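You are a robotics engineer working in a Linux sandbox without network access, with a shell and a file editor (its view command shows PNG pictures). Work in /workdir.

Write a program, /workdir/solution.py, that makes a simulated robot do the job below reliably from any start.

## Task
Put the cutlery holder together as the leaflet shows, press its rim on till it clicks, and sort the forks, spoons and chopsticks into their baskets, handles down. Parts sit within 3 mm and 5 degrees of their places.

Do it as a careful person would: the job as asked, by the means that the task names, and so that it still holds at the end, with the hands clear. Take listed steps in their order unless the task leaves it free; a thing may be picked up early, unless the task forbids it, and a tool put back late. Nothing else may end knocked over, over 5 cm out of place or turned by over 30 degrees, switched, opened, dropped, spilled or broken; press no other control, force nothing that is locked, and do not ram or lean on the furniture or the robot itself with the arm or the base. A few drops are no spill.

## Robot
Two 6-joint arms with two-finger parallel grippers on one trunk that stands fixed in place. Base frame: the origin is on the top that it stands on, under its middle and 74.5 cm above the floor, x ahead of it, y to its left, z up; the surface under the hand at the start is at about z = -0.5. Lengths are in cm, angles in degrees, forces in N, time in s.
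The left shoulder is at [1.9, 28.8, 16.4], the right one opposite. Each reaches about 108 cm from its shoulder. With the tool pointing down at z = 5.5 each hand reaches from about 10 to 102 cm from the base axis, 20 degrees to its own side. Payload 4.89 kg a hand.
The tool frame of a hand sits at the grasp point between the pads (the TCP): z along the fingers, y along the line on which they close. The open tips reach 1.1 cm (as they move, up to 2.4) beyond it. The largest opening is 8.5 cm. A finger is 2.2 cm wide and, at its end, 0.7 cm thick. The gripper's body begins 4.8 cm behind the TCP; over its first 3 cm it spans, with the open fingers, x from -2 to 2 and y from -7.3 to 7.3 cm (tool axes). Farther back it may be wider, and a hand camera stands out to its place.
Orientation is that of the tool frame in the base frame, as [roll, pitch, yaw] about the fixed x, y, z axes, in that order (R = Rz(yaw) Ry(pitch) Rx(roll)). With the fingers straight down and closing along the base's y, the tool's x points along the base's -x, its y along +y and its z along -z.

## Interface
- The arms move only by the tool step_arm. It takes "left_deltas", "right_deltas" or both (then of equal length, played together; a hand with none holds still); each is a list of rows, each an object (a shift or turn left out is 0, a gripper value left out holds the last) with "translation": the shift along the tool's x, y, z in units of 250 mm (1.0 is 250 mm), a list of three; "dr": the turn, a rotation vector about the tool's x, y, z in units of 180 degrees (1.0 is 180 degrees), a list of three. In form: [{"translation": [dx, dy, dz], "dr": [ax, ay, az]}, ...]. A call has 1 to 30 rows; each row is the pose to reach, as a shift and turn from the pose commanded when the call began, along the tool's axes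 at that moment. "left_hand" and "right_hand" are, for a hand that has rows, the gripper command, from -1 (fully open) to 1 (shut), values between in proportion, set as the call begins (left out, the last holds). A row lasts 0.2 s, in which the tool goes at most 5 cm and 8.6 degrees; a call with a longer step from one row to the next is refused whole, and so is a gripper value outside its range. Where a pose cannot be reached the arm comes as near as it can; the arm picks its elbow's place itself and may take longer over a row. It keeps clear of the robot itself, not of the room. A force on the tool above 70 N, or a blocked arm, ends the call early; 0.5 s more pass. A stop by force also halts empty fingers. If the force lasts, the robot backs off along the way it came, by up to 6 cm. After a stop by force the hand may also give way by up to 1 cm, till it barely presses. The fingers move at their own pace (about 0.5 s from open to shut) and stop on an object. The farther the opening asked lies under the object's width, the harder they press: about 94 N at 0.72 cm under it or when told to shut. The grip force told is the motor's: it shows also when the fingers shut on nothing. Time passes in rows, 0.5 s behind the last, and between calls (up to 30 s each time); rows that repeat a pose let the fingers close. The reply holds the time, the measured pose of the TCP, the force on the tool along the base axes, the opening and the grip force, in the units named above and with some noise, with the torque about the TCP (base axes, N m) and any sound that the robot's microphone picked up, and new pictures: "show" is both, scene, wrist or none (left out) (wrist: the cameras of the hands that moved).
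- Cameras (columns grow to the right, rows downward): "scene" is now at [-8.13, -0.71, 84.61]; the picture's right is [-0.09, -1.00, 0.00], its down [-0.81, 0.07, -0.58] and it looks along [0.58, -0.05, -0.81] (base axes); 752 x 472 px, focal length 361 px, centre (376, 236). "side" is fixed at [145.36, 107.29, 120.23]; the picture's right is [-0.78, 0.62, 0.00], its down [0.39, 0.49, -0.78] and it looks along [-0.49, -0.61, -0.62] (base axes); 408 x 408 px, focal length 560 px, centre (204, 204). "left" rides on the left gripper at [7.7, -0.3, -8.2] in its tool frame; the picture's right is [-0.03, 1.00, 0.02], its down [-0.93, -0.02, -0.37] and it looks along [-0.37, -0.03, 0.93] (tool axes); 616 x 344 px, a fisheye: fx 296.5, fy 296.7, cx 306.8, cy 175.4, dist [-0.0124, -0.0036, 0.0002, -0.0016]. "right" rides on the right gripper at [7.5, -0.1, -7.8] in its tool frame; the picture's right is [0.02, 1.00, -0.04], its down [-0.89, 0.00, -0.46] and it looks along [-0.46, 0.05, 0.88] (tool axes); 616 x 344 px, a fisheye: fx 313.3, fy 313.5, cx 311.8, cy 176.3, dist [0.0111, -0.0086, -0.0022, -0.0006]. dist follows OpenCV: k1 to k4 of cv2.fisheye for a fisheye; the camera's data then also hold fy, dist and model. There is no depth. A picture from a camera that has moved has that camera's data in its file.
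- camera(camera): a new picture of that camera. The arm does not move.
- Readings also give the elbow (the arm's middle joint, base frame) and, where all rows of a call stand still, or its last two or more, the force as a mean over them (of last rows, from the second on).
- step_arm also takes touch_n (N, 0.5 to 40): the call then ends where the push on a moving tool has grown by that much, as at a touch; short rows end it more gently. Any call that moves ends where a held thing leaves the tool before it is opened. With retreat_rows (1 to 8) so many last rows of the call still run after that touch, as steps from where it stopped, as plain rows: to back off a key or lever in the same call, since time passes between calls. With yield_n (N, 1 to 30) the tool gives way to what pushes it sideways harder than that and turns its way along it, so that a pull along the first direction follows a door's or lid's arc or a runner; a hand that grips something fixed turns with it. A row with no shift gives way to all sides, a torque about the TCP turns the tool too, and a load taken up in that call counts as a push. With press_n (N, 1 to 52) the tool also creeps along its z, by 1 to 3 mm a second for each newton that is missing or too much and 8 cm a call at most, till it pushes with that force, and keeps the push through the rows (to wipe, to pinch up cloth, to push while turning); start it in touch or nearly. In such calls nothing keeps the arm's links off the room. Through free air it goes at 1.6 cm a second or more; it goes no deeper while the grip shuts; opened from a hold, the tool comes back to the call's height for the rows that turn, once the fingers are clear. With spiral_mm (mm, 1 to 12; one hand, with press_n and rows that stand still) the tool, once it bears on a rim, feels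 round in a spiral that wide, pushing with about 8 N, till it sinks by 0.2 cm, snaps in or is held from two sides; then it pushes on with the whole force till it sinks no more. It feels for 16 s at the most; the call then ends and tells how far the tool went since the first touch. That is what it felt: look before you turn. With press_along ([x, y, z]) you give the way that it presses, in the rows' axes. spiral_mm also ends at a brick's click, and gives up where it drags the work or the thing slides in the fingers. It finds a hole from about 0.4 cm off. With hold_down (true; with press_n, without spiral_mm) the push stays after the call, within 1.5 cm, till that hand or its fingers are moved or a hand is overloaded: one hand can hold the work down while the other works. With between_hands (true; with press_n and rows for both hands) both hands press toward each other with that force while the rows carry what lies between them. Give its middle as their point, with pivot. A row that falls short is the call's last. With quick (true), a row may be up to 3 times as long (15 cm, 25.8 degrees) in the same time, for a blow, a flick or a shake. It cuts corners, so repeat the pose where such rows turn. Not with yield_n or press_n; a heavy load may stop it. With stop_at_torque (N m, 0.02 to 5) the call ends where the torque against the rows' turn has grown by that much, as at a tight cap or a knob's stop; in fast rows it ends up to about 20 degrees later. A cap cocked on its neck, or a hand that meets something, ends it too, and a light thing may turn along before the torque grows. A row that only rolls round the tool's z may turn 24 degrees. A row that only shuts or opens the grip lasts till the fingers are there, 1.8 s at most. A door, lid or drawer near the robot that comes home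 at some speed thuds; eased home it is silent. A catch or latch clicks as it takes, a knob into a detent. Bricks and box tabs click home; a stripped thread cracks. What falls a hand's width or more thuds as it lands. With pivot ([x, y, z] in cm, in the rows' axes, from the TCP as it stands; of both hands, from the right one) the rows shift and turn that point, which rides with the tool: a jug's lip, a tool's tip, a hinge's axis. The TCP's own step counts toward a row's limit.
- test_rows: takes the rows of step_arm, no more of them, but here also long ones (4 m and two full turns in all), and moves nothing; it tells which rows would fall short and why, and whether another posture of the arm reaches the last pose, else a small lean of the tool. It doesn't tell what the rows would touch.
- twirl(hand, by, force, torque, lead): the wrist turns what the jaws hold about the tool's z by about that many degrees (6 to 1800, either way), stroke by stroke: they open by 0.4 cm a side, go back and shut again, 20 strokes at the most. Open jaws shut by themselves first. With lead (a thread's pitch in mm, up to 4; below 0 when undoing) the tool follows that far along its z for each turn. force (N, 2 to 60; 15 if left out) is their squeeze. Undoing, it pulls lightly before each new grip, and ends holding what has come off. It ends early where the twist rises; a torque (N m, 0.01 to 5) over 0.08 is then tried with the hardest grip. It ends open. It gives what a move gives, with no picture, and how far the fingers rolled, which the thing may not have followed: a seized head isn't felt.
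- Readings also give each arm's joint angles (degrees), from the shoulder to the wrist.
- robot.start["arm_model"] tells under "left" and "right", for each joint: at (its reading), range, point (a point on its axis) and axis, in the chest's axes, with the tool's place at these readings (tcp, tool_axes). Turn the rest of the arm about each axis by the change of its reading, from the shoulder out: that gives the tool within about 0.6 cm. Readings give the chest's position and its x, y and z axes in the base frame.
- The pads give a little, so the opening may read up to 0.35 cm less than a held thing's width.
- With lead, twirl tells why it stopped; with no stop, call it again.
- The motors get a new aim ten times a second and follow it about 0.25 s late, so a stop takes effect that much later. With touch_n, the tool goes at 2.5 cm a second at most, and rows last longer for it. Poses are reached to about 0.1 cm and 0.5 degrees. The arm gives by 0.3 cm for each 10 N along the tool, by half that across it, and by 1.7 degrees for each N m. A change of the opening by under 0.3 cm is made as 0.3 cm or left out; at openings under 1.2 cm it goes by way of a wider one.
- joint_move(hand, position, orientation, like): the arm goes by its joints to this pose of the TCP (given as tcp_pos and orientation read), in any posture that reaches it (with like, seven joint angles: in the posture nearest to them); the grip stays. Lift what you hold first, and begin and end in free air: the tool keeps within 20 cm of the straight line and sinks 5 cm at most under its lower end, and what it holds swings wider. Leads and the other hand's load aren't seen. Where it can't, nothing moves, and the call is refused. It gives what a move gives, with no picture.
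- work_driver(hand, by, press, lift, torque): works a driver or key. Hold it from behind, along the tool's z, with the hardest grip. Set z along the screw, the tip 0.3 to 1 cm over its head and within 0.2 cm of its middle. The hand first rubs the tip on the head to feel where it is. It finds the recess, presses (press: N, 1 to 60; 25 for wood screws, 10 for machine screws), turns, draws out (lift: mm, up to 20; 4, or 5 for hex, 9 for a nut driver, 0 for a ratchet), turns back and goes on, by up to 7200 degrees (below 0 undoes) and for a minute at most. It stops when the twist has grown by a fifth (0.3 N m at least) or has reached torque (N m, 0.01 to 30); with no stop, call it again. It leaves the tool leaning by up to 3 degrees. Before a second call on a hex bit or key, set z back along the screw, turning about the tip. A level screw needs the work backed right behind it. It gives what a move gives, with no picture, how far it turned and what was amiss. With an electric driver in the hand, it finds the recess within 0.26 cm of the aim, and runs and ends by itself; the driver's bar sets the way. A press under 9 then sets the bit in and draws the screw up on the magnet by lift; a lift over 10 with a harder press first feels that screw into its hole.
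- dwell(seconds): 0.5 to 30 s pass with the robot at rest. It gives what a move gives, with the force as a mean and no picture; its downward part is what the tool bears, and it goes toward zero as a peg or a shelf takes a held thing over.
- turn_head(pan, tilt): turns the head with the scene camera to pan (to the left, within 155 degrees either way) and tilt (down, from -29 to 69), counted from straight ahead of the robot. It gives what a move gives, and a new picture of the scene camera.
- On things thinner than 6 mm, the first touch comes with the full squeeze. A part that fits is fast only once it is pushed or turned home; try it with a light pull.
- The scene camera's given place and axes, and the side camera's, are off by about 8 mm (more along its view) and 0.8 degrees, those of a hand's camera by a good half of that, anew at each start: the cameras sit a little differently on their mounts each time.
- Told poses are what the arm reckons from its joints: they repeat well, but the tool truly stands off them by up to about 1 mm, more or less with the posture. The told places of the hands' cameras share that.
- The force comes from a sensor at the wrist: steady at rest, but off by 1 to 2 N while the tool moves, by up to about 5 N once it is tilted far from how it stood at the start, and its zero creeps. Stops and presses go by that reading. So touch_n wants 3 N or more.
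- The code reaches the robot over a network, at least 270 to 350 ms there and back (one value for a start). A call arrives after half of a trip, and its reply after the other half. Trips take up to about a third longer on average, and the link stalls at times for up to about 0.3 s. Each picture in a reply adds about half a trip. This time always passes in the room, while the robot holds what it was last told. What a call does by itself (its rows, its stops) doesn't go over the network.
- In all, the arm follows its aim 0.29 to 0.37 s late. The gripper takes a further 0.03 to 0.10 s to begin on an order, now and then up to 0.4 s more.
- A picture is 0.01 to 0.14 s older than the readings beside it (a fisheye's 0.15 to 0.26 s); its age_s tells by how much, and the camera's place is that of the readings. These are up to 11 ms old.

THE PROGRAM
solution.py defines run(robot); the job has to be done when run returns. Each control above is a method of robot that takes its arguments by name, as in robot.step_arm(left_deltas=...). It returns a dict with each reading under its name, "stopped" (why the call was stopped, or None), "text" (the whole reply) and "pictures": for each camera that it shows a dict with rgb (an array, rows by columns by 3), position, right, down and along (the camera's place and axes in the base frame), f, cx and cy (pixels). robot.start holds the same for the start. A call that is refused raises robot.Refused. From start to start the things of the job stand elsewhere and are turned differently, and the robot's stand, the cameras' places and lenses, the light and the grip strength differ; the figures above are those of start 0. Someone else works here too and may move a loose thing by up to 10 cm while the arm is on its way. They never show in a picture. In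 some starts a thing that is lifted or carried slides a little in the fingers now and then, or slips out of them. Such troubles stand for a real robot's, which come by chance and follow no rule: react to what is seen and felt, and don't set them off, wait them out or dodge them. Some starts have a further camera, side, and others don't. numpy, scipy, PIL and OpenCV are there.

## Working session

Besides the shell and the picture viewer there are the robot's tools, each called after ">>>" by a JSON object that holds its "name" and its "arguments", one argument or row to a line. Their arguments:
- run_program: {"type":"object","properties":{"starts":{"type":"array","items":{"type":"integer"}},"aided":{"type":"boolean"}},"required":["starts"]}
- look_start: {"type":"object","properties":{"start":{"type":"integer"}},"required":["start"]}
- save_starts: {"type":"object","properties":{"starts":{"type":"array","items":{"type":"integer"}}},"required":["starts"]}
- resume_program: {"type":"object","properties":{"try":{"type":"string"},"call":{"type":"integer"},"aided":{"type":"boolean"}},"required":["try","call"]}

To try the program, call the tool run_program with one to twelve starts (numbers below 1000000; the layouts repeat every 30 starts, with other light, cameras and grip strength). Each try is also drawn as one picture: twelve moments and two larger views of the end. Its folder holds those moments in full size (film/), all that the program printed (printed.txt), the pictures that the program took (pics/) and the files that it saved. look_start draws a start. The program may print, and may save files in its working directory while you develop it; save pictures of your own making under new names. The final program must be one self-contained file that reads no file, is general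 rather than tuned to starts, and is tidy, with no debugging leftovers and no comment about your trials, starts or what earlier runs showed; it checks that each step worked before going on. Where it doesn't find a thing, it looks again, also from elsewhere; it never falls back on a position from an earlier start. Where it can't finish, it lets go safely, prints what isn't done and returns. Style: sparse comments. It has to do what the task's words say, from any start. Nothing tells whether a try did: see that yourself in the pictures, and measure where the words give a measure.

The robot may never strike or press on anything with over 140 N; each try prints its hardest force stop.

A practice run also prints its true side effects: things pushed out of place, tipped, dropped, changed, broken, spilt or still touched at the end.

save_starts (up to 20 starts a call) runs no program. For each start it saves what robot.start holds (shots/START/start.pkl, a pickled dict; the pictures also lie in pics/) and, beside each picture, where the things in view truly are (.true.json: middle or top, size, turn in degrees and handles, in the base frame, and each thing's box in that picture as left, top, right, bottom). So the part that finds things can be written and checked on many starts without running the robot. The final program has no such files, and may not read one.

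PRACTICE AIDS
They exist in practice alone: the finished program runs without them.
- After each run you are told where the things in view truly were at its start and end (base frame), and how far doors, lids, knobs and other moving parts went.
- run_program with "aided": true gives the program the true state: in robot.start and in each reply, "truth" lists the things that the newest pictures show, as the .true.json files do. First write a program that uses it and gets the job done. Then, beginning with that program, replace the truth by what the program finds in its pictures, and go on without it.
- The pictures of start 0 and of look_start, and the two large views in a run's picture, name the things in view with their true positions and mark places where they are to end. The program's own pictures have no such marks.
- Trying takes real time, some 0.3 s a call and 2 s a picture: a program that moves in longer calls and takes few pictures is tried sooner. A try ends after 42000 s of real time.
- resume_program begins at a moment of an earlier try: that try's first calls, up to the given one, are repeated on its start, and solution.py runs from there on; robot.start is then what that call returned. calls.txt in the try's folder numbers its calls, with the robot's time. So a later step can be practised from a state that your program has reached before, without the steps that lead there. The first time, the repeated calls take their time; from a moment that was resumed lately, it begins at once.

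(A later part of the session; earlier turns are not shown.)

```bash
cd /workdir && cat src/60_job.py
```

```text
# ---------------------------------------------------------------- handling

class Plan:
    """Which arm takes which thing how, and the way (a row of its poses) that it then goes."""

    def __init__(self, cost=np.inf, thing=None, arm=None, grasp=None, way=None):
        self.cost, self.thing, self.arm, self.grasp, self.way = cost, thing, arm, grasp, way

    def __lt__(self, other):
        return self.cost < other.cost

    def __bool__(self):
        return bool(np.isfinite(self.cost))


def way_down(pose, height=7):
    return np.array([shift(z=height) @ pose, pose])


class Handling:
    """Taking things up and setting them down."""

    def __init__(self, cell):
        self.cell, self.last_grasp = cell, None

    def costs(self, thing, ways, grasps):
        """For each arm, grasp and way how awkward it is; infinite where it can't be done."""
        costs = np.zeros((2, len(grasps), len(ways))) + [[grasp.cost] for grasp in grasps]
        for i, arm in enumerate(self.cell.arms):
            for opening in {grasp.opening for grasp in grasps}:
                chosen = [j for j, grasp in enumerate(grasps) if grasp.opening == opening]
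                poses = np.array([way @ grasps[j].pose for j in chosen for way in ways])
                room = arm.room(poses, opening, [thing, "mat"])
                angles = np.nan_to_num(arm.linkage.angles(poses[:, -1]))
                strain = (((angles - [0, 10, 110, 0, 0, 0]) / [60, 45, 70, 90, 70, 170]) ** 2).sum(1)
                costs[i, chosen] += np.where(room > 0, strain + 3 * (0.8 - room).clip(0), np.inf).reshape(len(chosen), -1)
        return costs

    def grip_frame(self, thing):
        """The thing's pose, raised as far as needed to keep the finger tips off what it lies on."""
        ground = self.cell.level
        if apply(thing.pose, thing.shape.points())[:, 2].min() < ground - 0.6 * MAT:
            ground -= MAT
        return shift(z=max(0, ground - thing.place[2])) @ thing.pose

    def choose(self, thing, grasps, ways, way_costs):
        total = self.costs(thing, [way_down(self.grip_frame(thing))], grasps) + way_costs
        lifted = shift(z=4.5) @ thing.pose
        for arm, costs in zip(self.cell.arms, total):
            room = arm.elbow_room([box.at(lifted) for box in thing.shape.boxes], lifted @ [grasp.pose for grasp in grasps])
            costs += 10 * (4.2 - room[:, None]).clip(0, 3)
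        i, j, k = np.unravel_index(total.argmin(), total.shape)
        return Plan(total.min(), thing, self.cell.arms[i], grasps[j], ways[k])

    def plans(self, kind, ways, dislike):
        """The best direct plan; failing that, the best plan to lay a thing where it can be taken better."""
        things = self.cell.loose(kind)
        if not things:
            raise Trouble(f"no {kind.name} was found")
        final, placing = [grasp for grasp in GRASPS[kind] if grasp.final], {}
        for shape, thing in {thing.shape: thing for thing in things}.items():
            placing[shape] = self.costs(thing, ways @ shape.upright(), [grasp.slim() for grasp in final]) + dislike
        turning = [[gap(thing.pose, way[-1] @ thing.shape.upright())[1] / 90 for way in ways] for thing in things]
        direct = min(self.choose(thing, final, ways, placing[thing.shape] + turns) for thing, turns in zip(things, turning))
        if direct:
            return direct, Plan()
        detour = min(self.detour(thing, final, placing[thing.shape].min(2, keepdims=True)) for thing in things)
        if not detour and tilt_of(things[0].pose) > 45:
            righting = [grasp for grasp in GRASPS[kind] if tilt_of(grasp.pose) > 120]
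            detour = self.detour(things[0], righting, 10, shift(*-things[0].middle) @ things[0].pose)
        return direct, detour

    def detour(self, thing, next_grasps, next_costs, attitude=np.eye(4)):
        spots, grasps = self.free_spots(thing, attitude), [grasp for grasp in GRASPS[thing.kind] if grasp.suits(thing.shape)]
        taking = self.costs(thing, [way_down(self.grip_frame(thing))], grasps).min((0, 2))
        grasps = [grasp for grasp, cost in zip(grasps, taking) if np.isfinite(cost)]
        if not spots or not grasps:
            return Plan()
        onward = (self.costs(thing, spots, next_grasps) + next_costs).min((0, 1))
        best = np.argsort(onward)[:max(12, 1000 // len(grasps))]
        spots = [spots[k] for k in best]
        return self.choose(thing, grasps, spots, self.costs(thing, spots, grasps) + onward[best])

    def free_spots(self, thing, attitude=np.eye(4)):
        tray, points, others = self.cell.tray.pose, apply(attitude, thing.shape.points(2)), self.cell.all_but(thing)
        spots = [flat(x, y, -points[:, 2].min(), yaw) for x in (12, 15, -9.5) for y in (0, -8, 8) for yaw in range(0, 360, 30)]
        return [way_down(tray @ spot @ attitude) for spot in spots
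                if others.distances(apply(tray @ spot, points)).min() > 2 and abs(apply(spot, points)[:, 0] - 3).max() < 16]

    def fetch(self, kind, ways, dislike=0.0):
        """Takes up a thing of this kind so that it can go one of these ways."""
        for _ in range(7):
            direct, detour = self.plans(kind, ways, dislike)
            plan = direct or detour
            if plan.cost >= LAST_RESORT and self.make_room(lambda: min(self.plans(kind, ways, dislike))):
                continue
            if not plan:
                break
            if self.take(plan):
                if direct:
                    return direct.arm, direct.way
                self.set_down(detour.arm, [detour.way[-1] @ detour.grasp.pose])
        raise Trouble(f"the {kind.name} is out of reach")

    def inspect(self, arm, thing, tool):
        """A close picture, from where the other things hide this one least."""
        arm.grip(WIDEST)
        target, points = apply(thing.pose, (0, 0, thing.shape.boxes[0].high[2])), apply(thing.pose, thing.shape.points())
        across, others = yaw_of(tool @ turn(z=90)), self.cell.all_but(thing)
        offsets = sorted(cone(25, 22, (across, across + 180)), key=lambda offset: np.linalg.norm(target + offset - arm.linkage.base))
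        offsets += [offset for slant in (10, 30, 45, 60) for far in (30, 22) for offset in cone(far, slant, range(180, -180, -45))]
        offsets.sort(key=lambda offset: round(3 * others.hide(target + offset, points).mean()))
        view = arm.look(target, offsets, near=tool)
        if view is None:
            raise Trouble(f"the {arm.name} camera cannot get a close look")
        return view

    def confirm(self, thing, views):
        """Fits the thing to close views. False if it lies well off where it was seen, on its other face, or is of another kind."""
        expected, shape, kind = thing.pose, thing.shape, thing.kind
        thing.pose, score = thing.on_either_face(lambda face: kind.refit(face, views, expected))
        if score < 0.5 or 0 < agreement(thing.shape, views[-1:], thing.pose) < 0.4:
            self.cell.things.remove(thing)
            raise Trouble(f"the {thing.name} is not where it was")
        twin = LOOKALIKES.get(kind)
        if twin and twin.refit(twin.shape, views, thing.pose)[1] > score + 0.05:
            thing.name, thing.shape, thing.kind = twin.name, twin.shape, twin
        return thing.shape is shape and displacement(shape, expected, thing.pose) < 2

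    def take(self, plan):
        """False if a close look shows that the thing lies otherwise than the plan has it."""
        arm, thing, grasp, self.last_grasp = plan.arm, plan.thing, plan.grasp, plan.grasp
        views = [self.inspect(arm, thing, thing.pose @ grasp.pose)]
        if not self.confirm(thing, views):
            return False
        arm.grip(grasp.opening)
        arm.travel(shift(z=5.5) @ self.grip_frame(thing) @ grasp.pose)
        if not self.confirm(thing, views + [arm.picture()]):
            return False
        tool = self.grip_frame(thing) @ grasp.pose
        arm.glide((shift(*3.4 * thing.pose[:3, 2]) if tilt_of(thing.pose) < 45 else shift(z=4.5)) @ tool)
        touched = arm.feel(tool, 5, 0.4) and (gap(arm.pose, tool)[0] < 0.4 or arm.feel(tool, 5, 0.2))
        if not touched and thing.kind in PIECES:
            if apply(thing.pose, thing.shape.point(grasp.point[0]))[2] < self.grip_frame(thing)[2, 3] + 0.6:
                arm.feel(shift(z=-0.4) @ tool, 3, 0.1)
        if gap(arm.pose, tool)[0] < 0.7:
            error = inv(arm.pose) @ thing.pose @ grasp.pose
            arm.hold, arm.source = twist([error[0, 3], 0, error[2, 3], 0, rotvec(error)[1], 0]) @ inv(grasp.pose), arm.pose
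            if max(grasp.width - 0.45, 0.26) < arm.grip(0) < grasp.width + 0.45:
                arm.load, arm.held_width = thing, arm.width
                arm.lift()
                return True
        arm.grip(grasp.opening)
        arm.rise(7)
        raise Trouble(f"the fingers missed the {thing.name}")

    def set_down(self, arm, tools, height=4):
        """Lowers the load from this height to the first of these poses of the tool that can be reached."""
        for tool in tools:
            above = shift(z=height) @ tool
            if arm.room([line(above, shift(z=1) @ tool)], arm.width, ["mat"])[0] > -0.2:
                if sum(gap(arm.pose, above)) < 2 or arm.reach(above):
                    arm.feel(tool, 4, 0.25)
                    return self.let_go(arm)
        raise Trouble(f"there is no place to set the {arm.load.name} down")

    def let_go(self, arm):
        thing = arm.load
        thing.pose, arm.load = arm.pose @ arm.hold, None
        arm.grip(min(arm.width + 1.5, WIDEST))
        arm.rise(6)

    def view_piece(self, arm):
        """A piece in the hand shows well only from the side, to the other hand's camera."""
        watcher, middle = arm.other, (arm.pose @ arm.hold)[:3, 3]
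        watcher.grip(WIDEST)
        views = [watcher.look(middle, [offset for far, slant in ((22, 65), (25, 50), (32, 60), (34, 40))
                                       for offset in cone(far, slant, arm.linkage.inward * np.array(bearings))])
                 for bearings in ((125, 140, 110), (85, 70, 55))]
        if not watcher.park() or not any(views):
            raise Trouble(f"the {arm.load.name} in the hand cannot be seen")
        return [view for view in views if view]

    def check_load(self, arm, views):
        """Sees how the load now sits between the fingers."""
        thing, pose = arm.load, arm.pose @ arm.hold
        slack = (1, 0.1, 0.5, 1, 8, 0.5) if abs(arm.hold[1, 1]) > 0.7 else (0.1, 1, 1, 5, 0.3, 0.3)

        def fit(face):
            fits = [refine(face.on_any_ground(), views, pose, slack, reaches) for reaches in ((4, 3, 2), (9, 6, 3, 2), (16, 10, 6, 3, 2))]
            if best_fit(fits)[1] < 0.7 or displacement(face, pose, best_fit(fits)[0]) > 0.25:
                slides = [twist([x, 0, z + 1, 0, pitch, 0]) @ shift(z=-1) for x in (-0.7, 0, 0.7) for z in (-0.7, 0, 0.7) for pitch in range(-24, 25, 8)]
                fits += [refine(face.on_any_ground(), views, arm.pose @ slide @ arm.hold, slack) for slide in slides]
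            return best_fit(fits, 0.06)

        seen, score = thing.on_either_face(fit)
        moved = displacement(thing.shape, pose, seen)
        note('load', thing.name, ps(inv(pose) @ seen), '%.2f' % score, len(views), thing.kind.faces.index(thing.shape))
        if score < (0.33 if moved < 0.5 else 0.42) or thing.kind not in PIECES and gap(pose, seen)[1] > 4:
            raise Trouble(f"the {thing.name} is not in the hand as it was")
        if moved > 0.25:
            arm.hold = inv(arm.pose) @ seen

    def make_room(self, replan):
        """Slides the leaflet's stand aside, to where it hinders the arms least. False if it is best left alone."""
        cell, options = self.cell, []
        start = cell.leaflet.pose
        for distance in (0, 6, -6, 11, -11, 16, -16, 21, -21):
            goal = shift(*distance * cell.tray.pose[:3, 1]) @ start
            if not distance or abs(goal[1, 3]) < 13 and self.leaflet_stops(goal):
                cell.set_leaflet(goal)
                rest = [self.choose(thing, GRASPS[thing.kind], [None], 0).cost for thing in cell.loose(*KINDS)]
                options.append(Plan(replan().cost + np.minimum(rest, 10).sum() + 2 * bool(distance) + abs(distance) / 8, way=goal))
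                cell.set_leaflet(start)
        if min(options) is options[0]:
            return False
        self.move_leaflet(min(options).way)
        return True

    def plan_slide(self, start, goal):
        cell, leaflet = self.cell, self.cell.leaflet
        actual, costs = leaflet.pose, 0
        way = [blend(start, goal, share) for share in np.linspace(0, 1, 5)]
        foot = Boxes([LEAFLET_FOOT.at(pose) for pose in way])
        if any(foot.distances(apply(thing.pose, thing.shape.points(2))).min() < 0.3 for thing in cell.loose(*KINDS)):
            return Plan()
        cell.set_leaflet(start, way)
        for leaflet.pose in way:
            costs = costs + self.costs(None, [leaflet.pose @ SHEET @ way_down(np.eye(4), 6)], LEAFLET_GRASPS)
        cell.set_leaflet(actual)
        i, j, _ = np.unravel_index(costs.argmin(), costs.shape)
        return Plan(costs.min(), leaflet, cell.arms[i], LEAFLET_GRASPS[j], way)

    def leaflet_stops(self, goal):
        """Where the hand lets go of the leaflet on its way: at the goal only, if one grip will do."""
        for count in (2, 3, 4):
            stops = [blend(self.cell.leaflet.pose, goal, share) for share in np.linspace(0, 1, count)]
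            if all(map(self.plan_slide, stops, stops[1:])):
                return stops[1:]
        return []

    def move_leaflet(self, goal):
        for stop in self.leaflet_stops(goal) or [goal]:
            self.slide_leaflet(stop)

    def slide_leaflet(self, goal):
        plan = self.plan_slide(self.cell.leaflet.pose, goal)
        if not plan:
            raise Trouble("the leaflet cannot be moved")
        arm, leaflet, grasp = plan.arm, plan.thing, plan.grasp
        tool = leaflet.pose @ SHEET @ grasp.pose
        away = shift(*6 * (leaflet.pose @ SHEET)[:3, 2])
        self.cell.set_leaflet(leaflet.pose, plan.way)
        grasp.cost += 3
        arm.grip(grasp.opening)
        arm.travel(away @ tool)
        try:
            if not arm.feel(tool, 4):
                arm.grip(0)
                arm.rise(0.4)
                note('lifted', arm.reading('contact_force'), arm.reading('moment'))
                arm.feel(shift(z=0.4) @ goal @ SHEET @ grasp.pose, 15)
                arm.feel(shift(z=-0.4) @ arm.pose, 15)
                self.cell.set_leaflet(shift(*(arm.pose - tool)[:2, 3]) @ leaflet.pose)
                grasp.cost -= 3
        finally:
            arm.grip(grasp.opening)
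            arm.glide(away @ arm.pose)
        note('leaflet', ps(leaflet.pose))
        arm.grip(WIDEST)
        self.cell.set_leaflet(self.cell.measure_leaflet(arm))
        note('leaflet', ps(leaflet.pose))


# ---------------------------------------------------------------- the job

class Job(Handling):
    def __init__(self, cell):
        super().__init__(cell)
        self.troubles, self.leaflet_home = 0, None

    def attempt(self, step, check, tries=8):
        """Repeats a step till the check finds it done."""
        reason = None
        for _ in range(tries):
            try:
                if reason:
                    self.tidy_up()
                    if check():
                        return
                    self.cell.look_again(130 * self.troubles)
                    self.troubles += 1
                step()
                if check():
                    return
                reason = Trouble("it did not end in its place")
            except Trouble as trouble:
                reason = trouble
            if self.last_grasp:
                self.last_grasp.cost += 1.5
                self.last_grasp = None
            note('RETRY', reason)
            print('retry:', reason)
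        raise reason

    def tidy_up(self):
        for arm in self.cell.arms:
            if arm.load:
                overhang = 12 if arm.load.kind in PIECES else 0  # a piece may have slid or swung down
                arm.go(shift(z=overhang) @ arm.pose)
                self.set_down(arm, [arm.source] + [way[-1] @ inv(arm.hold) for way in self.free_spots(arm.load)], 4 + 1.7 * overhang)
            if arm.pose[2, 3] < self.cell.level + 16:
                arm.go(shift(z=self.cell.level + 17 - arm.pose[2, 3]) @ arm.pose)

    def nearest_arm(self, place):
        return min(self.cell.arms, key=lambda arm: np.linalg.norm(arm.pose[:3, 3] - place))

    def place_part(self, kind, seat, height):
        target = self.cell.tray.pose @ seat
        arm, (high, low) = self.fetch(kind, [way_down(target @ flat(0, 0, height, yaw), 2.5) for yaw in (0, 180)])

        def standoff():
            return (arm.pose @ arm.hold)[2, 3] - target[2, 3]

        def lower():
            touched = arm.feel(shift(z=-standoff() - 0.5) @ arm.pose, 6, 0.35)
            note('seat', ps(inv(target) @ arm.pose @ arm.hold), arm.reading('contact_force'))
            return touched and -0.4 < standoff() < 0.25

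        arm.travel(high @ inv(arm.hold))
        for _ in range(3):
            self.check_load(arm, [arm.picture()])
            arm.glide(low @ inv(arm.hold), 1)
            arm.step([low @ inv(arm.hold)] * 2)
            if lower() or lower() or arm.press(12, spiral_mm=3) and lower():
                arm.load.shape = kind.shape.on_any_ground()
                return self.let_go(arm)
            arm.rise(height + 2.5 - standoff(), 1)
        raise Trouble(f"the {kind.name} does not go into its place")

    def view_holder(self, arm, seat):
        top = apply(self.cell.tray.pose, (0, seat[1, 3] / 2, HOLDER_HEIGHT))
        arm.grip(WIDEST)
        views = [arm.look(top, cone(22, 20, bearings) + cone(28, 20, bearings) + cone(32, 35, bearings))
                 for bearings in ((150, -150, 90), (-60, 60, -90))]
        return [view for view in views if view]

    def check_holder(self, free_arm, views):
        """Slanting views serve only to tell that the holder has stayed put; in doubt it is viewed from above."""
        cell, expected = self.cell, self.cell.tray.pose
        pose, score = cell.fit_holder(views, cell.stage)
        note('glance', ps(inv(expected) @ pose), '%.2f' % score)
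        if score < 0.58 or displacement(TRAY.shape, expected, pose) > 0.7:
            shows = cell.track_holder(self.view_holder(free_arm, SEATS[1]), least=0.3) or score > 0.4
            if not free_arm.park() or not shows or displacement(TRAY.shape, expected, cell.tray.pose) > 1.5:
                raise Trouble("the holder is not where it was")

    def part_is_home(self, kind, seat):
        cell, views = self.cell, self.view_holder(self.nearest_arm((self.cell.tray.pose @ seat)[:3, 3]), seat)
        if kind is RIM:
            cell.track_holder(views, BASKET_ROW, least=0.3)
            if gap(cell.fit_holder(views, STAGES[RIM])[0], cell.tray.pose)[0] > 0.33:
                return False
        if not cell.track_holder(views, STAGES[kind]) or not kind.sits_at(views, cell.tray.pose @ seat):
            return False
        cell.settle(kind, cell.tray.pose @ seat)
        return True

    def press_rim(self):
        """Presses on each cross bar, harder and harder till the rim has clicked."""
        arm = self.nearest_arm(self.cell.tray.place)
        arm.grip(0)
        for y in (-PITCH / 2, PITCH / 2):
            tools = [self.cell.tray.pose @ pointing((0, y, HOLDER_HEIGHT + tip_reach(0)), yaw) for yaw in (0, 90, 180, 270)]
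            tool = tools[(arm.effort(tools) + 999 * (arm.room([[shift(z=3) @ tool] for tool in tools], 0) < 0)).argmin()]
            arm.travel(shift(z=3) @ tool)
            if not arm.feel(shift(z=-0.6) @ tool, 4, 0.25) or gap(arm.pose, tool)[0] > 0.45:
                arm.rise(4)
                raise Trouble("the rim was not felt where it was seen")
            note('rim', ps(inv(tool) @ arm.pose), arm.reading('contact_force'))
            for force in (25, 35, 45, 52):
                arm.press(force, 10)
                if self.rim_has_clicked():
                    break
            note('rim', force, ps(inv(tool) @ arm.pose), arm.reading('contact_force'))
            arm.rise(3)

    def rim_has_clicked(self):
        return "snap" in self.cell.sounds or "click" in self.cell.sounds

    def way_in(self, slot, swing, lean):
        """An upright piece's poses: beside the holder, over the slot, at its mouth, and inside."""
        return np.array([self.cell.tray.pose @ slot @ shift(x, 0, BASKET_HEIGHT + z) @ turn(x=-tilt) @ turn(z=swing)
                         for x, z, tilt in ((8.5, 3.2, lean), (0, 3.2, lean), (0, -0.5, lean), (0, -5.2, 0))])

    def place_piece(self, kind, seat, slot):
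        cell, swings = self.cell, np.array([0, 4, 10, 20, 30, -10, -20])
        lean = 7 if slot[1] > 0 and kind is not CHOPSTICK else 0
        arm, way = self.fetch(kind, [self.way_in(seat @ shift(*slot), swing, lean) for swing in swings], abs(swings) / 4)
        beside, over, mouth, inside = inv(cell.tray.pose) @ way

        def tool(stage):
            return cell.tray.pose @ stage @ arm.load.shape.upright() @ inv(arm.hold)

        arm.travel(tool(beside))
        for _ in range(2):
            views = self.view_piece(arm)
            self.check_load(arm, views)
            arm.glide(tool(beside))
            self.check_holder(arm.other, [*views, arm.picture()])
            arm.glide(tool(over))
            if not arm.feel(tool(mouth), 4, 0.25):
                arm.feel(tool(inside), 4, 0.25)
            note('in', (arm.pose - tool(inside))[:3, 3], arm.reading('contact_force'), arm.width)
            if gap(arm.pose, tool(inside))[0] < 1.5:
                return self.leave_in_slot(arm)
            arm.glide(tool(over), 1)
            arm.glide(tool(beside))
        raise Trouble(f"the {kind.name} does not go into its slot")

    def leave_in_slot(self, arm):
        """Lets go and draws back level, just over the basket's tab, so that a head resting on the fingers slides off."""
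        self.cell.things.remove(arm.load)
        arm.load = None
        arm.grip(arm.width + 0.8)
        fingers, back = arm.outfit()[arm.outfit()[:, 2] > -2], unit(-arm.pose[:2, 2])
        over_tab = (apply(arm.pose, fingers[:, :3])[:, 2] - fingers[:, 3]).min() - (self.cell.level + TRAY_FLOOR + TAB_HEIGHT)
        if over_tab < 0.7:
            arm.rise(0.8 - over_tab, 0.5)
        arm.glide(shift(*4.5 * back) @ arm.pose, 0.5)
        arm.glide(shift(*2.5 * back, 7) @ arm.pose)

    def piece_is_home(self, kind, basket, seat, slot):
        cell = self.cell
        cell.settle(kind, cell.tray.pose @ seat @ shift(*slot))
        for swing in (0, 30, -30):
            mouth = apply(cell.tray.pose @ seat, (*slot, BASKET_HEIGHT))
            arm = self.nearest_arm(mouth)
            arm.grip(WIDEST)
            view = arm.look(mouth, [offset for far in (27, 32) for slant in (20, 12, 4)
                                    for offset in cone(far, slant, [yaw_of(cell.tray.pose) + swing])])
            if view and cell.track_holder([view], least=0.3):
                if basket.is_filled(view, cell.tray.pose @ seat, slot):
                    note('stands', kind.name, ps(cell.tray.pose), apply(seat, (*slot, 0))[:2])
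                    return True
                cell.forget(kind, cell.tray.pose @ seat @ shift(*slot))
                return False
        raise Trouble("the holder is not where it was")

    def steps(self):
        """The leaflet's steps: what each is called, how it is done and how it is checked."""
        parts = [(basket, seat, SLEEVE_HEIGHT + 0.5) for basket, seat in zip(BASKETS, SEATS)]
        for kind, seat, height in [(SLEEVE, SEATS[1], 1.5), *parts, (RIM, RIM_SEAT, 3.1)]:
            yield f"fitting the {kind.name}", partial(self.place_part, kind, seat, height), partial(self.part_is_home, kind, seat)
        yield "pressing the rim on", self.press_rim, self.rim_has_clicked
        for kind, basket, seat in zip(PIECES, BASKETS, SEATS):
            for number, slot in enumerate(SLOTS, 1):
                yield (f"sorting {kind.name} {number}", partial(self.place_piece, kind, seat, slot),
                       partial(self.piece_is_home, kind, basket, seat, slot))

    def begin(self, tries=3):
        try:
            self.cell.get_bearings()
            self.leaflet_home = self.cell.leaflet.pose
        except Trouble as trouble:
            note('RETRY', trouble)
            if tries == 1:
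                raise
            self.begin(tries - 1)

    def empty_hands(self):
        try:
            self.tidy_up()
        except Trouble:
            for arm in self.cell.arms:
                if arm.load:
                    arm.feel(shift(z=self.cell.level - arm.pose[2, 3]) @ arm.pose, 4)
                    self.let_go(arm)

    def leaflet_is_home(self):
        return self.leaflet_home is None or gap(self.cell.leaflet.pose, self.leaflet_home)[0] < 2

    def put_leaflet_back(self):
        if not self.leaflet_is_home():
            self.attempt(partial(self.move_leaflet, self.leaflet_home), self.leaflet_is_home)

    def do(self):
        left = list(self.steps())
        try:
            self.begin()
            while left:
                self.attempt(*left[0][1:])
                left.pop(0)
        except Trouble as trouble:
            print(f"Stopped: {trouble}. Not done: {', '.join(name for name, _, _ in left)}.")
        for chore in [self.empty_hands, self.put_leaflet_back, *(arm.park for arm in self.cell.arms)] if self.cell.tray else []:
            try:
                chore()
            except Trouble as trouble:
                print(f"Not tidied up: {trouble}.")
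        if not left:
            print("The holder is assembled and the cutlery is sorted.")


def run(robot):
    Job(Cell(robot)).do()
```

```bash
cd /workdir && cat src/50_cell.py src/55_grasps.py
```

```text
# ---------------------------------------------------------------- the work place

def cone(distance, slant, bearings):
    return [turn(z=bearing)[:3, :3] @ turn(y=slant)[:3, 2] * distance for bearing in bearings]


class Cell:
    """The robot, and what it knows about the things round it."""

    def __init__(self, robot):
        self.robot, self.readings = robot, dict(robot.start)
        self.random = np.random.default_rng(0)
        self.arms = [Arm(self, "left"), Arm(self, "right")]
        self.things, self.unknown, self.sounds = [], [], ""
        self.tray, self.leaflet, self.stage = None, None, TRAY

    def call(self, control, **arguments):
        try:
            reply = getattr(self.robot, control)(**arguments)
        except self.robot.Refused as refusal:
            raise Trouble(f"{control} was refused: {refusal}")
        self.readings.update(reply)
        self.sounds += str(reply.get("heard", ""))
        return reply

    @property
    def level(self):
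        return self.tray.pose[2, 3]

    def obstacles(self, ignore=()):
        post, behind = Box((-12, -3.5, 0), (-4, 3.5, 95)), Box((-150, -150, -50), (-32, 150, 150))
        wall = Box((-150, -150, -50), (150, -70, 150), self.tray.pose)
        top = Box((-150, -150, -50), (150, 150, -MAT if "mat" in ignore else 0), self.tray.pose)
        away = [*ignore, *(arm.load for arm in self.arms)]
        boxes = [box.at(thing.pose) for thing in self.things if thing not in away for box in thing.shape.boxes]
        return [post, behind, wall, top, *self.unknown, *boxes]

    def all_but(self, thing):
        return Boxes([box.at(other.pose) for other in self.things if other is not thing for box in other.shape.boxes])

    def set_leaflet(self, pose, way=()):
        """The arms keep clear of the leaflet, and of the way that it is to go."""
        self.leaflet.pose = pose
        for arm in self.arms:
            arm.size_up(self.obstacles() + [box.at(stop) for stop in way for box in LEAFLET.boxes])

    def forget(self, kind, pose):
        self.things = [thing for thing in self.things if thing.kind is not kind or gap(thing.pose, pose)[0] > 2.5]

    def settle(self, kind, pose):
        """Notes that a thing of this kind is in its place on the holder."""
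        self.forget(kind, pose)
        self.things.append(Thing(kind.name, kind.seated_shape, pose, kind, placed=True))
        self.stage = STAGES.get(kind, self.stage)

    @property
    def screens(self):
        return [] if self.stage is TRAY else [Box((-3.3, -11.7, 0), (3.3, 11.7, SLEEVE_HEIGHT), self.tray.pose)]

    def fit_holder(self, views, stage, seek=False):
        pieces = [(thing.shape, thing.pose) for thing in self.things if thing.placed and thing.kind in PIECES]
        pieces += [(arm.load.shape, arm.pose @ arm.hold) for arm in self.arms if arm.load]
        views = [view.behind([box.at(pose) for shape, pose in pieces for box in shape.boxes]) for view in views]
        fits = [stage.refit(stage.shape, views, self.tray.pose)]
        if seek and fits[0][1] < 0.6:
            guesses = stage.stencil.guesses(views, self.tray.place, (12, 12), 6)
            fits += [stage.refit(stage.shape, views, guess) for guess, _ in guesses]
        return best_fit(fits, 0.1)

    def track_holder(self, views, stage=None, least=0.0):
        """Follows the holder as it looks at this stage, or else seeks it as it is known. False if it does not show."""
        pose, score = self.fit_holder(views, stage or self.stage, seek=stage is None)
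        moved = displacement(TRAY.shape, self.tray.pose, pose)
        note('holder', ps(inv(self.tray.pose) @ pose), '%.2f' % score)
        if score < (0.48 if moved < 0.4 else (stage or self.stage).convincing):
            return False
        if moved > least:
            motion = pose @ inv(self.tray.pose)
            for thing in self.things:
                if thing.placed:
                    thing.pose = motion @ thing.pose
        return True

    def get_bearings(self):
        """Finds the tray and the leaflet, and sets the hand cameras right."""
        self.overview()
        self.unknown = [Box((-16, -65, 0), (30, 65, 11.5), self.tray.pose),
                        Box((-2, -SHEET_HALF - 3, 0), (2, SHEET_HALF + 3, SHEET_HEIGHT), self.leaflet.pose @ SHEET)]
        first = max(self.arms, key=lambda arm: arm.linkage.inward * self.leaflet.pose[1, 3])
        self.set_leaflet(self.leaflet.pose)
        self.calibrate(first, touch=True)
        pose = self.measure_leaflet(first)
        self.unknown.pop()
        self.set_leaflet(pose)
        views = self.survey(first)
        self.calibrate(first.other, touch=False)
        self.take_stock(views + self.survey(first.other))
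        self.unknown.pop()
        if any(len(self.loose(kind)) < kind.count for kind in KINDS):
            self.look_again(-130)

    def survey(self, arm, turn_by=0):
        side, views = -arm.linkage.inward, []
        arm.grip(WIDEST)
        for x, y, height in ((4, 6, 42), (9, 31, 34), (-7, 36, 40)):
            offsets = cone(height, 20, [turn_by * side]) if turn_by else []
            offsets += cone(height, 10, [180]) + cone(height, 25, [-90 * side, 180]) + cone(height + 5, 40, [-90 * side, -135 * side])
            views.append(arm.look(apply(self.tray.pose, (x, side * y, 0)), offsets))
        return [view for view in views if view]

    def look_again(self, turn_by):
        self.unknown.append(Box((-16, -65, 0), (30, 65, 11.5), self.tray.pose))
        try:
            views = [view for arm in self.arms for view in self.survey(arm, turn_by)]
        finally:
            self.unknown.pop()
        self.track_holder(nearest_views(views, TRAY.shape, shift(z=10) @ self.tray.pose, 2), least=0.5)
        self.take_stock(views, least=0.46)

    def wanted(self, kind):
        return kind.count - sum(thing.kind is kind and thing.placed for thing in self.things)

    def loose(self, *kinds):
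        return [thing for thing in self.things if thing.kind in kinds and not thing.placed]

    def take_stock(self, views, least=1.0):
        """Lists the loose things anew. Where a kind is lacking, known things stay on the list, and then doubtful finds count too."""
        known = self.loose(*KINDS)
        self.things = [thing for thing in self.things if thing not in known]
        found = [find for kind in KINDS if self.wanted(kind) for find in kind.find(views, self.tray.place, (32, 62))]
        found = sorted((find for find in found if (Boxes(self.screens).distances(find[0].middle) > 0).all()), key=lambda find: -find[1])
        sure = [thing for thing, score in found if score > thing.kind.convincing]
        for thing in sure + known + [thing for thing, score in found if score > least]:
            rivals = self.loose(thing.kind, LOOKALIKES.get(thing.kind, thing.kind))
            taken = any((abs(apply(inv(rival.pose), thing.place)[:2]) < (12, 0.6)).all() for rival in rivals)
            if not taken and len(self.loose(thing.kind)) < self.wanted(thing.kind):
                self.things.append(thing)

    def overview(self):
        for arm in self.arms if self.tray else ():
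            arm.park()
        view = View(self.call("camera", camera="scene")["pictures"]["scene"])
        for pan in (0, 15, -15, None):
            guess, score = best_fit(TRAY.stencil.guesses([view], np.array([50, 0, 0.3]), (22, 32), 1))
            if score > 0.25:
                tray = refine(TRAY.shape, [view], guess, reaches=(4, 3, 2))[0]
                leaflet, score = best_fit(refine(LEAFLET_FROM_ABOVE, [view], tray @ shift(-16.5, y, -MAT), (5, 5, 1, 0, 0, 10), (10, 6, 4, 3))
                                          for y in range(-15, 16, 3))
                if score > 0.2:
                    leaflet[2, 3] = tray[2, 3] - MAT
                    self.tray, self.leaflet = Thing("tray", TRAY.shape, tray, TRAY, placed=True), Thing("leaflet", LEAFLET, leaflet)
                    self.things = [self.tray, self.leaflet]
                    return
            if pan is not None:
                view = View(self.call("turn_head", pan=pan, tilt=58)["pictures"]["scene"])
        raise Trouble("the tray and the leaflet were not found")

    def calibrate(self, arm, touch):
        """Finds how the camera sits on the hand, from pictures of the tray taken all round."""
        side, yaw = -arm.linkage.inward, yaw_of(self.tray.pose)
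        views = []
        for x, y, z, swing, tilt in ((-4, 0, 25, 0, 0), (-2, 5, 22, 70, 0), (-1, -3, 16, 110, -20), (-3, 0, 16, 155, 0),
                                     (2, 3, 17, 150, 30), (0, 6, 16, 90, 30), (-1, 0, 15, 20, 25), (-2, 0, 15, 0, 0)):
            pose = pointing(apply(self.tray.pose, (x, side * y, z)), yaw - side * swing, tilt)
            if arm.reach(pose):
                views.append(arm.picture())
        if len(views) < 4:
            raise Trouble(f"the {arm.name} camera cannot get round the tray")
        if touch:
            self.tray.pose = best_fit(TRAY.stencil.guesses(views[:1], self.tray.pose[:3, 3], (6, 6), 1) + [(self.tray.pose, 0.1)])[0]
            self.fit_mount(arm, views, 0.5)
            self.tray.pose[2, 3] = self.touch_tray(arm) - TRAY_FLOOR
        if self.fit_mount(arm, views, 0.0) < 0.5:
            raise Trouble(f"the {arm.name} camera's pictures of the tray do not agree")

    def fit_mount(self, arm, views, height_slack):
        start, x = self.tray.pose, np.zeros(10)
        slack = np.array([0.5, 0.5, 1.0, 0.6, 0.6, 0.6, 2, 2, height_slack, 5])

        def arrange(x):
            arm.mount, self.tray.pose = twist((x * slack)[:6]), start @ flat(*(x * slack)[6:])
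            for view in views:
                view.pose = view.told @ arm.mount

        def residuals(x):
            arrange(x)
            return np.concatenate([misses(view, self.tray.pose, f) * weights(f) for view, f in zip(views, found)] + [0.3 * x])

        for reach in (16, 12, 8, 4, 3, 2):
            arrange(x)
            found = [TRAY.shape.match(view, self.tray.pose, reach) for view in views]
            x = least_squares(residuals, x, loss="cauchy", f_scale=0.3 * reach).x
        arrange(x)
        return agreement(TRAY.shape, views, self.tray.pose)

    def touch_tray(self, arm):
        """The height of the tray's floor, by touch."""
        floor = pointing(apply(self.tray.pose, (0, 0, TRAY_FLOOR + tip_reach(0))), yaw_of(self.tray.pose))
        arm.travel(shift(z=13) @ floor)
        arm.grip(0)
        height = None
        if not arm.feel(shift(z=1.2) @ floor, 6) and arm.feel(shift(z=-1.2) @ floor, 4, 0.15):
            height = arm.pose[2, 3] - tip_reach(0)
        arm.glide(shift(z=13) @ floor, 3)
        arm.grip(WIDEST)
        if height is None:
            raise Trouble("the tray's floor is not where it was seen")
        return height

    def measure_leaflet(self, arm):
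        views, side = [], -arm.linkage.inward
        for bearings in ((0, 15, 30), (40, 25, -20), (-15, 55)):
            middle = apply(self.leaflet.pose @ SHEET, (0, 0, 14))
            view = arm.look(middle, cone(42, 42, side * np.array(bearings)), (-120, -90, -60, 60, 90, 120, 150, -150))
            views += [view] if view else []
            if len(views) > 1:
                start = flat(*self.leaflet.pose[:2, 3], self.level - MAT, yaw_of(self.leaflet.pose))
                pose, score = best_fit(refine(LEAFLET, views, start @ shift(x, y), reaches=(16, 10, 5, 3))
                                       for x in (-2, 0, 2) for y in (-6, -3, 0, 3, 6))
                if score > 0.3:
                    return pose
        raise Trouble("the leaflet's place is not clear")


# ---------------------------------------------------------------- grasps

LAST_RESORT = 50.0


class Grasp:
    """The tool's pose on a thing. One that is not `final` serves only to set the thing down elsewhere."""

    def __init__(self, point, yaw, tilt, width, opening, cost=0.0, final=True, roll=0):
        corner = np.copysign(1.1, tilt)
        self.pose = (flat(*point, yaw) @ turn(x=roll) @ shift(corner * (abs(tilt) / 45 - 1)) @ pointing((0, 0, 0), 0, tilt)
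                     @ shift(-corner, 0, -tip_reach(width)))
        self.point, self.width, self.opening, self.cost, self.final = point, width, opening, cost + abs(roll) / 4, final

    def suits(self, shape):
        return not isinstance(shape, Rod) or shape.point(self.point[0])[2] > 1.4 * (self.point[2] - 0.1)

    def slim(self):
        """The same, opened just enough to let go."""
        grasp = copy.copy(self)
        grasp.opening, grasp.cost = min(self.width + 0.8, WIDEST), 0.0
        return grasp


def sleeve_grasps():
    return [Grasp((0, 0, SLEEVE_HEIGHT - 2.5), yaw, tilt, 6.8, WIDEST, abs(tilt) / 20)
            for yaw in (90, -90) for tilt in (0, 20, -20, 40, -40)]


def basket_grasps():
    """By the tab; or by the body, which also serves to lift one that lies on its side."""
    grasps = [Grasp((0, 0, BASKET_HEIGHT + 0.3), yaw, tilt, 0.4, 3.0, abs(tilt) / 20)
              for yaw in (90, -90) for tilt in (0, 20, -20, 35, -35, 50, -50, 62, -62)]
    for yaw, width in ((0, 7.2), (180, 7.2), (90, 6.0), (-90, 6.0)):
        for tilt in range(-126, 127, 18):
            grasps += [Grasp((0, 0, BASKET_HEIGHT - (2.6 if abs(tilt) <= 90 else 4.5)), yaw + skew, tilt, width, min(width + 1.8, WIDEST),
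                             2 + abs(tilt) / 20 + abs(skew) / 3, False) for skew in ((0, 10, -10) if abs(tilt) > 50 else (0,))]
    return grasps


def rim_grasps():
    return [Grasp((x, y, 0.72), yaw, 0, 0.8, 3.0) for x in (-1.5, 1.5) for y in (-PITCH / 2, PITCH / 2) for yaw in (0, 180)]


def piece_grasps(rod, places, last_resorts):
    """The final ones point toward the handle's end, so that the hand leans down when the piece is upright."""
    grasps = []
    for cost, x in enumerate(places):
        for opening, extra in ((2.6, cost), (1.7, cost + 1.5)):
            for yaw, ahead in ((180, 1), (0, -1)):
                for tilt in (-55, -45, -35, -25, -12, 0, 12, 25, 35, 45):
                    final = tilt * ahead >= 25 and x - rod.spine[0, 0] > 8.5
                    grasps.append(Grasp((x, 0, 0.15), yaw, tilt, rod.width(x), opening, extra + abs(tilt) / 40, final))
    for x, opening, roll in last_resorts:
        point, width = (x, 0, 0.15 + (opening / 2 + 0.7) * np.radians(roll)), rod.width(x + np.linspace(-1, 1, 5)).max()
        grasps += [Grasp(point, yaw, tilt, width, opening, LAST_RESORT + abs(tilt) / 40, False, lean)
                   for yaw in (0, 180) for tilt in (-55, -30, 0, 30) for lean in {roll, -roll}]
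    return grasps


GRASPS = {SLEEVE: sleeve_grasps(), RIM: rim_grasps(), **{basket: basket_grasps() for basket in BASKETS},
          CHOPSTICK: piece_grasps(CHOPSTICK.shape, (0.9, -1.8, 3.5), [(x, 1.2, 0) for x in (-10.4, -6.5, 0, 6.5, 10)]),
          SPOON: piece_grasps(SPOON.shape, (0.9, -3.5), [(-7.4, 2.0, 0), (-7.4, 2.0, 18), (0.6, 1.4, 0), (0.6, 1.5, 25), (5.5, 4.2, 0)]),
          FORK: piece_grasps(FORK.shape, (0.6, -3.5), [(-7.7, 2.0, 0), (-7.7, 2.0, 18), (0.3, 1.4, 0), (0.3, 1.5, 25), (4.8, 3.4, 0)])}
LEAFLET_GRASPS = [Grasp((-0.1, y, SHEET_HEIGHT - 3), yaw, tilt, 0.2, 5.0, abs(y) / 4 + abs(tilt) / 30)
                  for y in (0, 3, -3, 6, -6, 9, -9) for yaw in (90, -90) for tilt in (0, 20, -20, 35, -35, 50, -50)]
```

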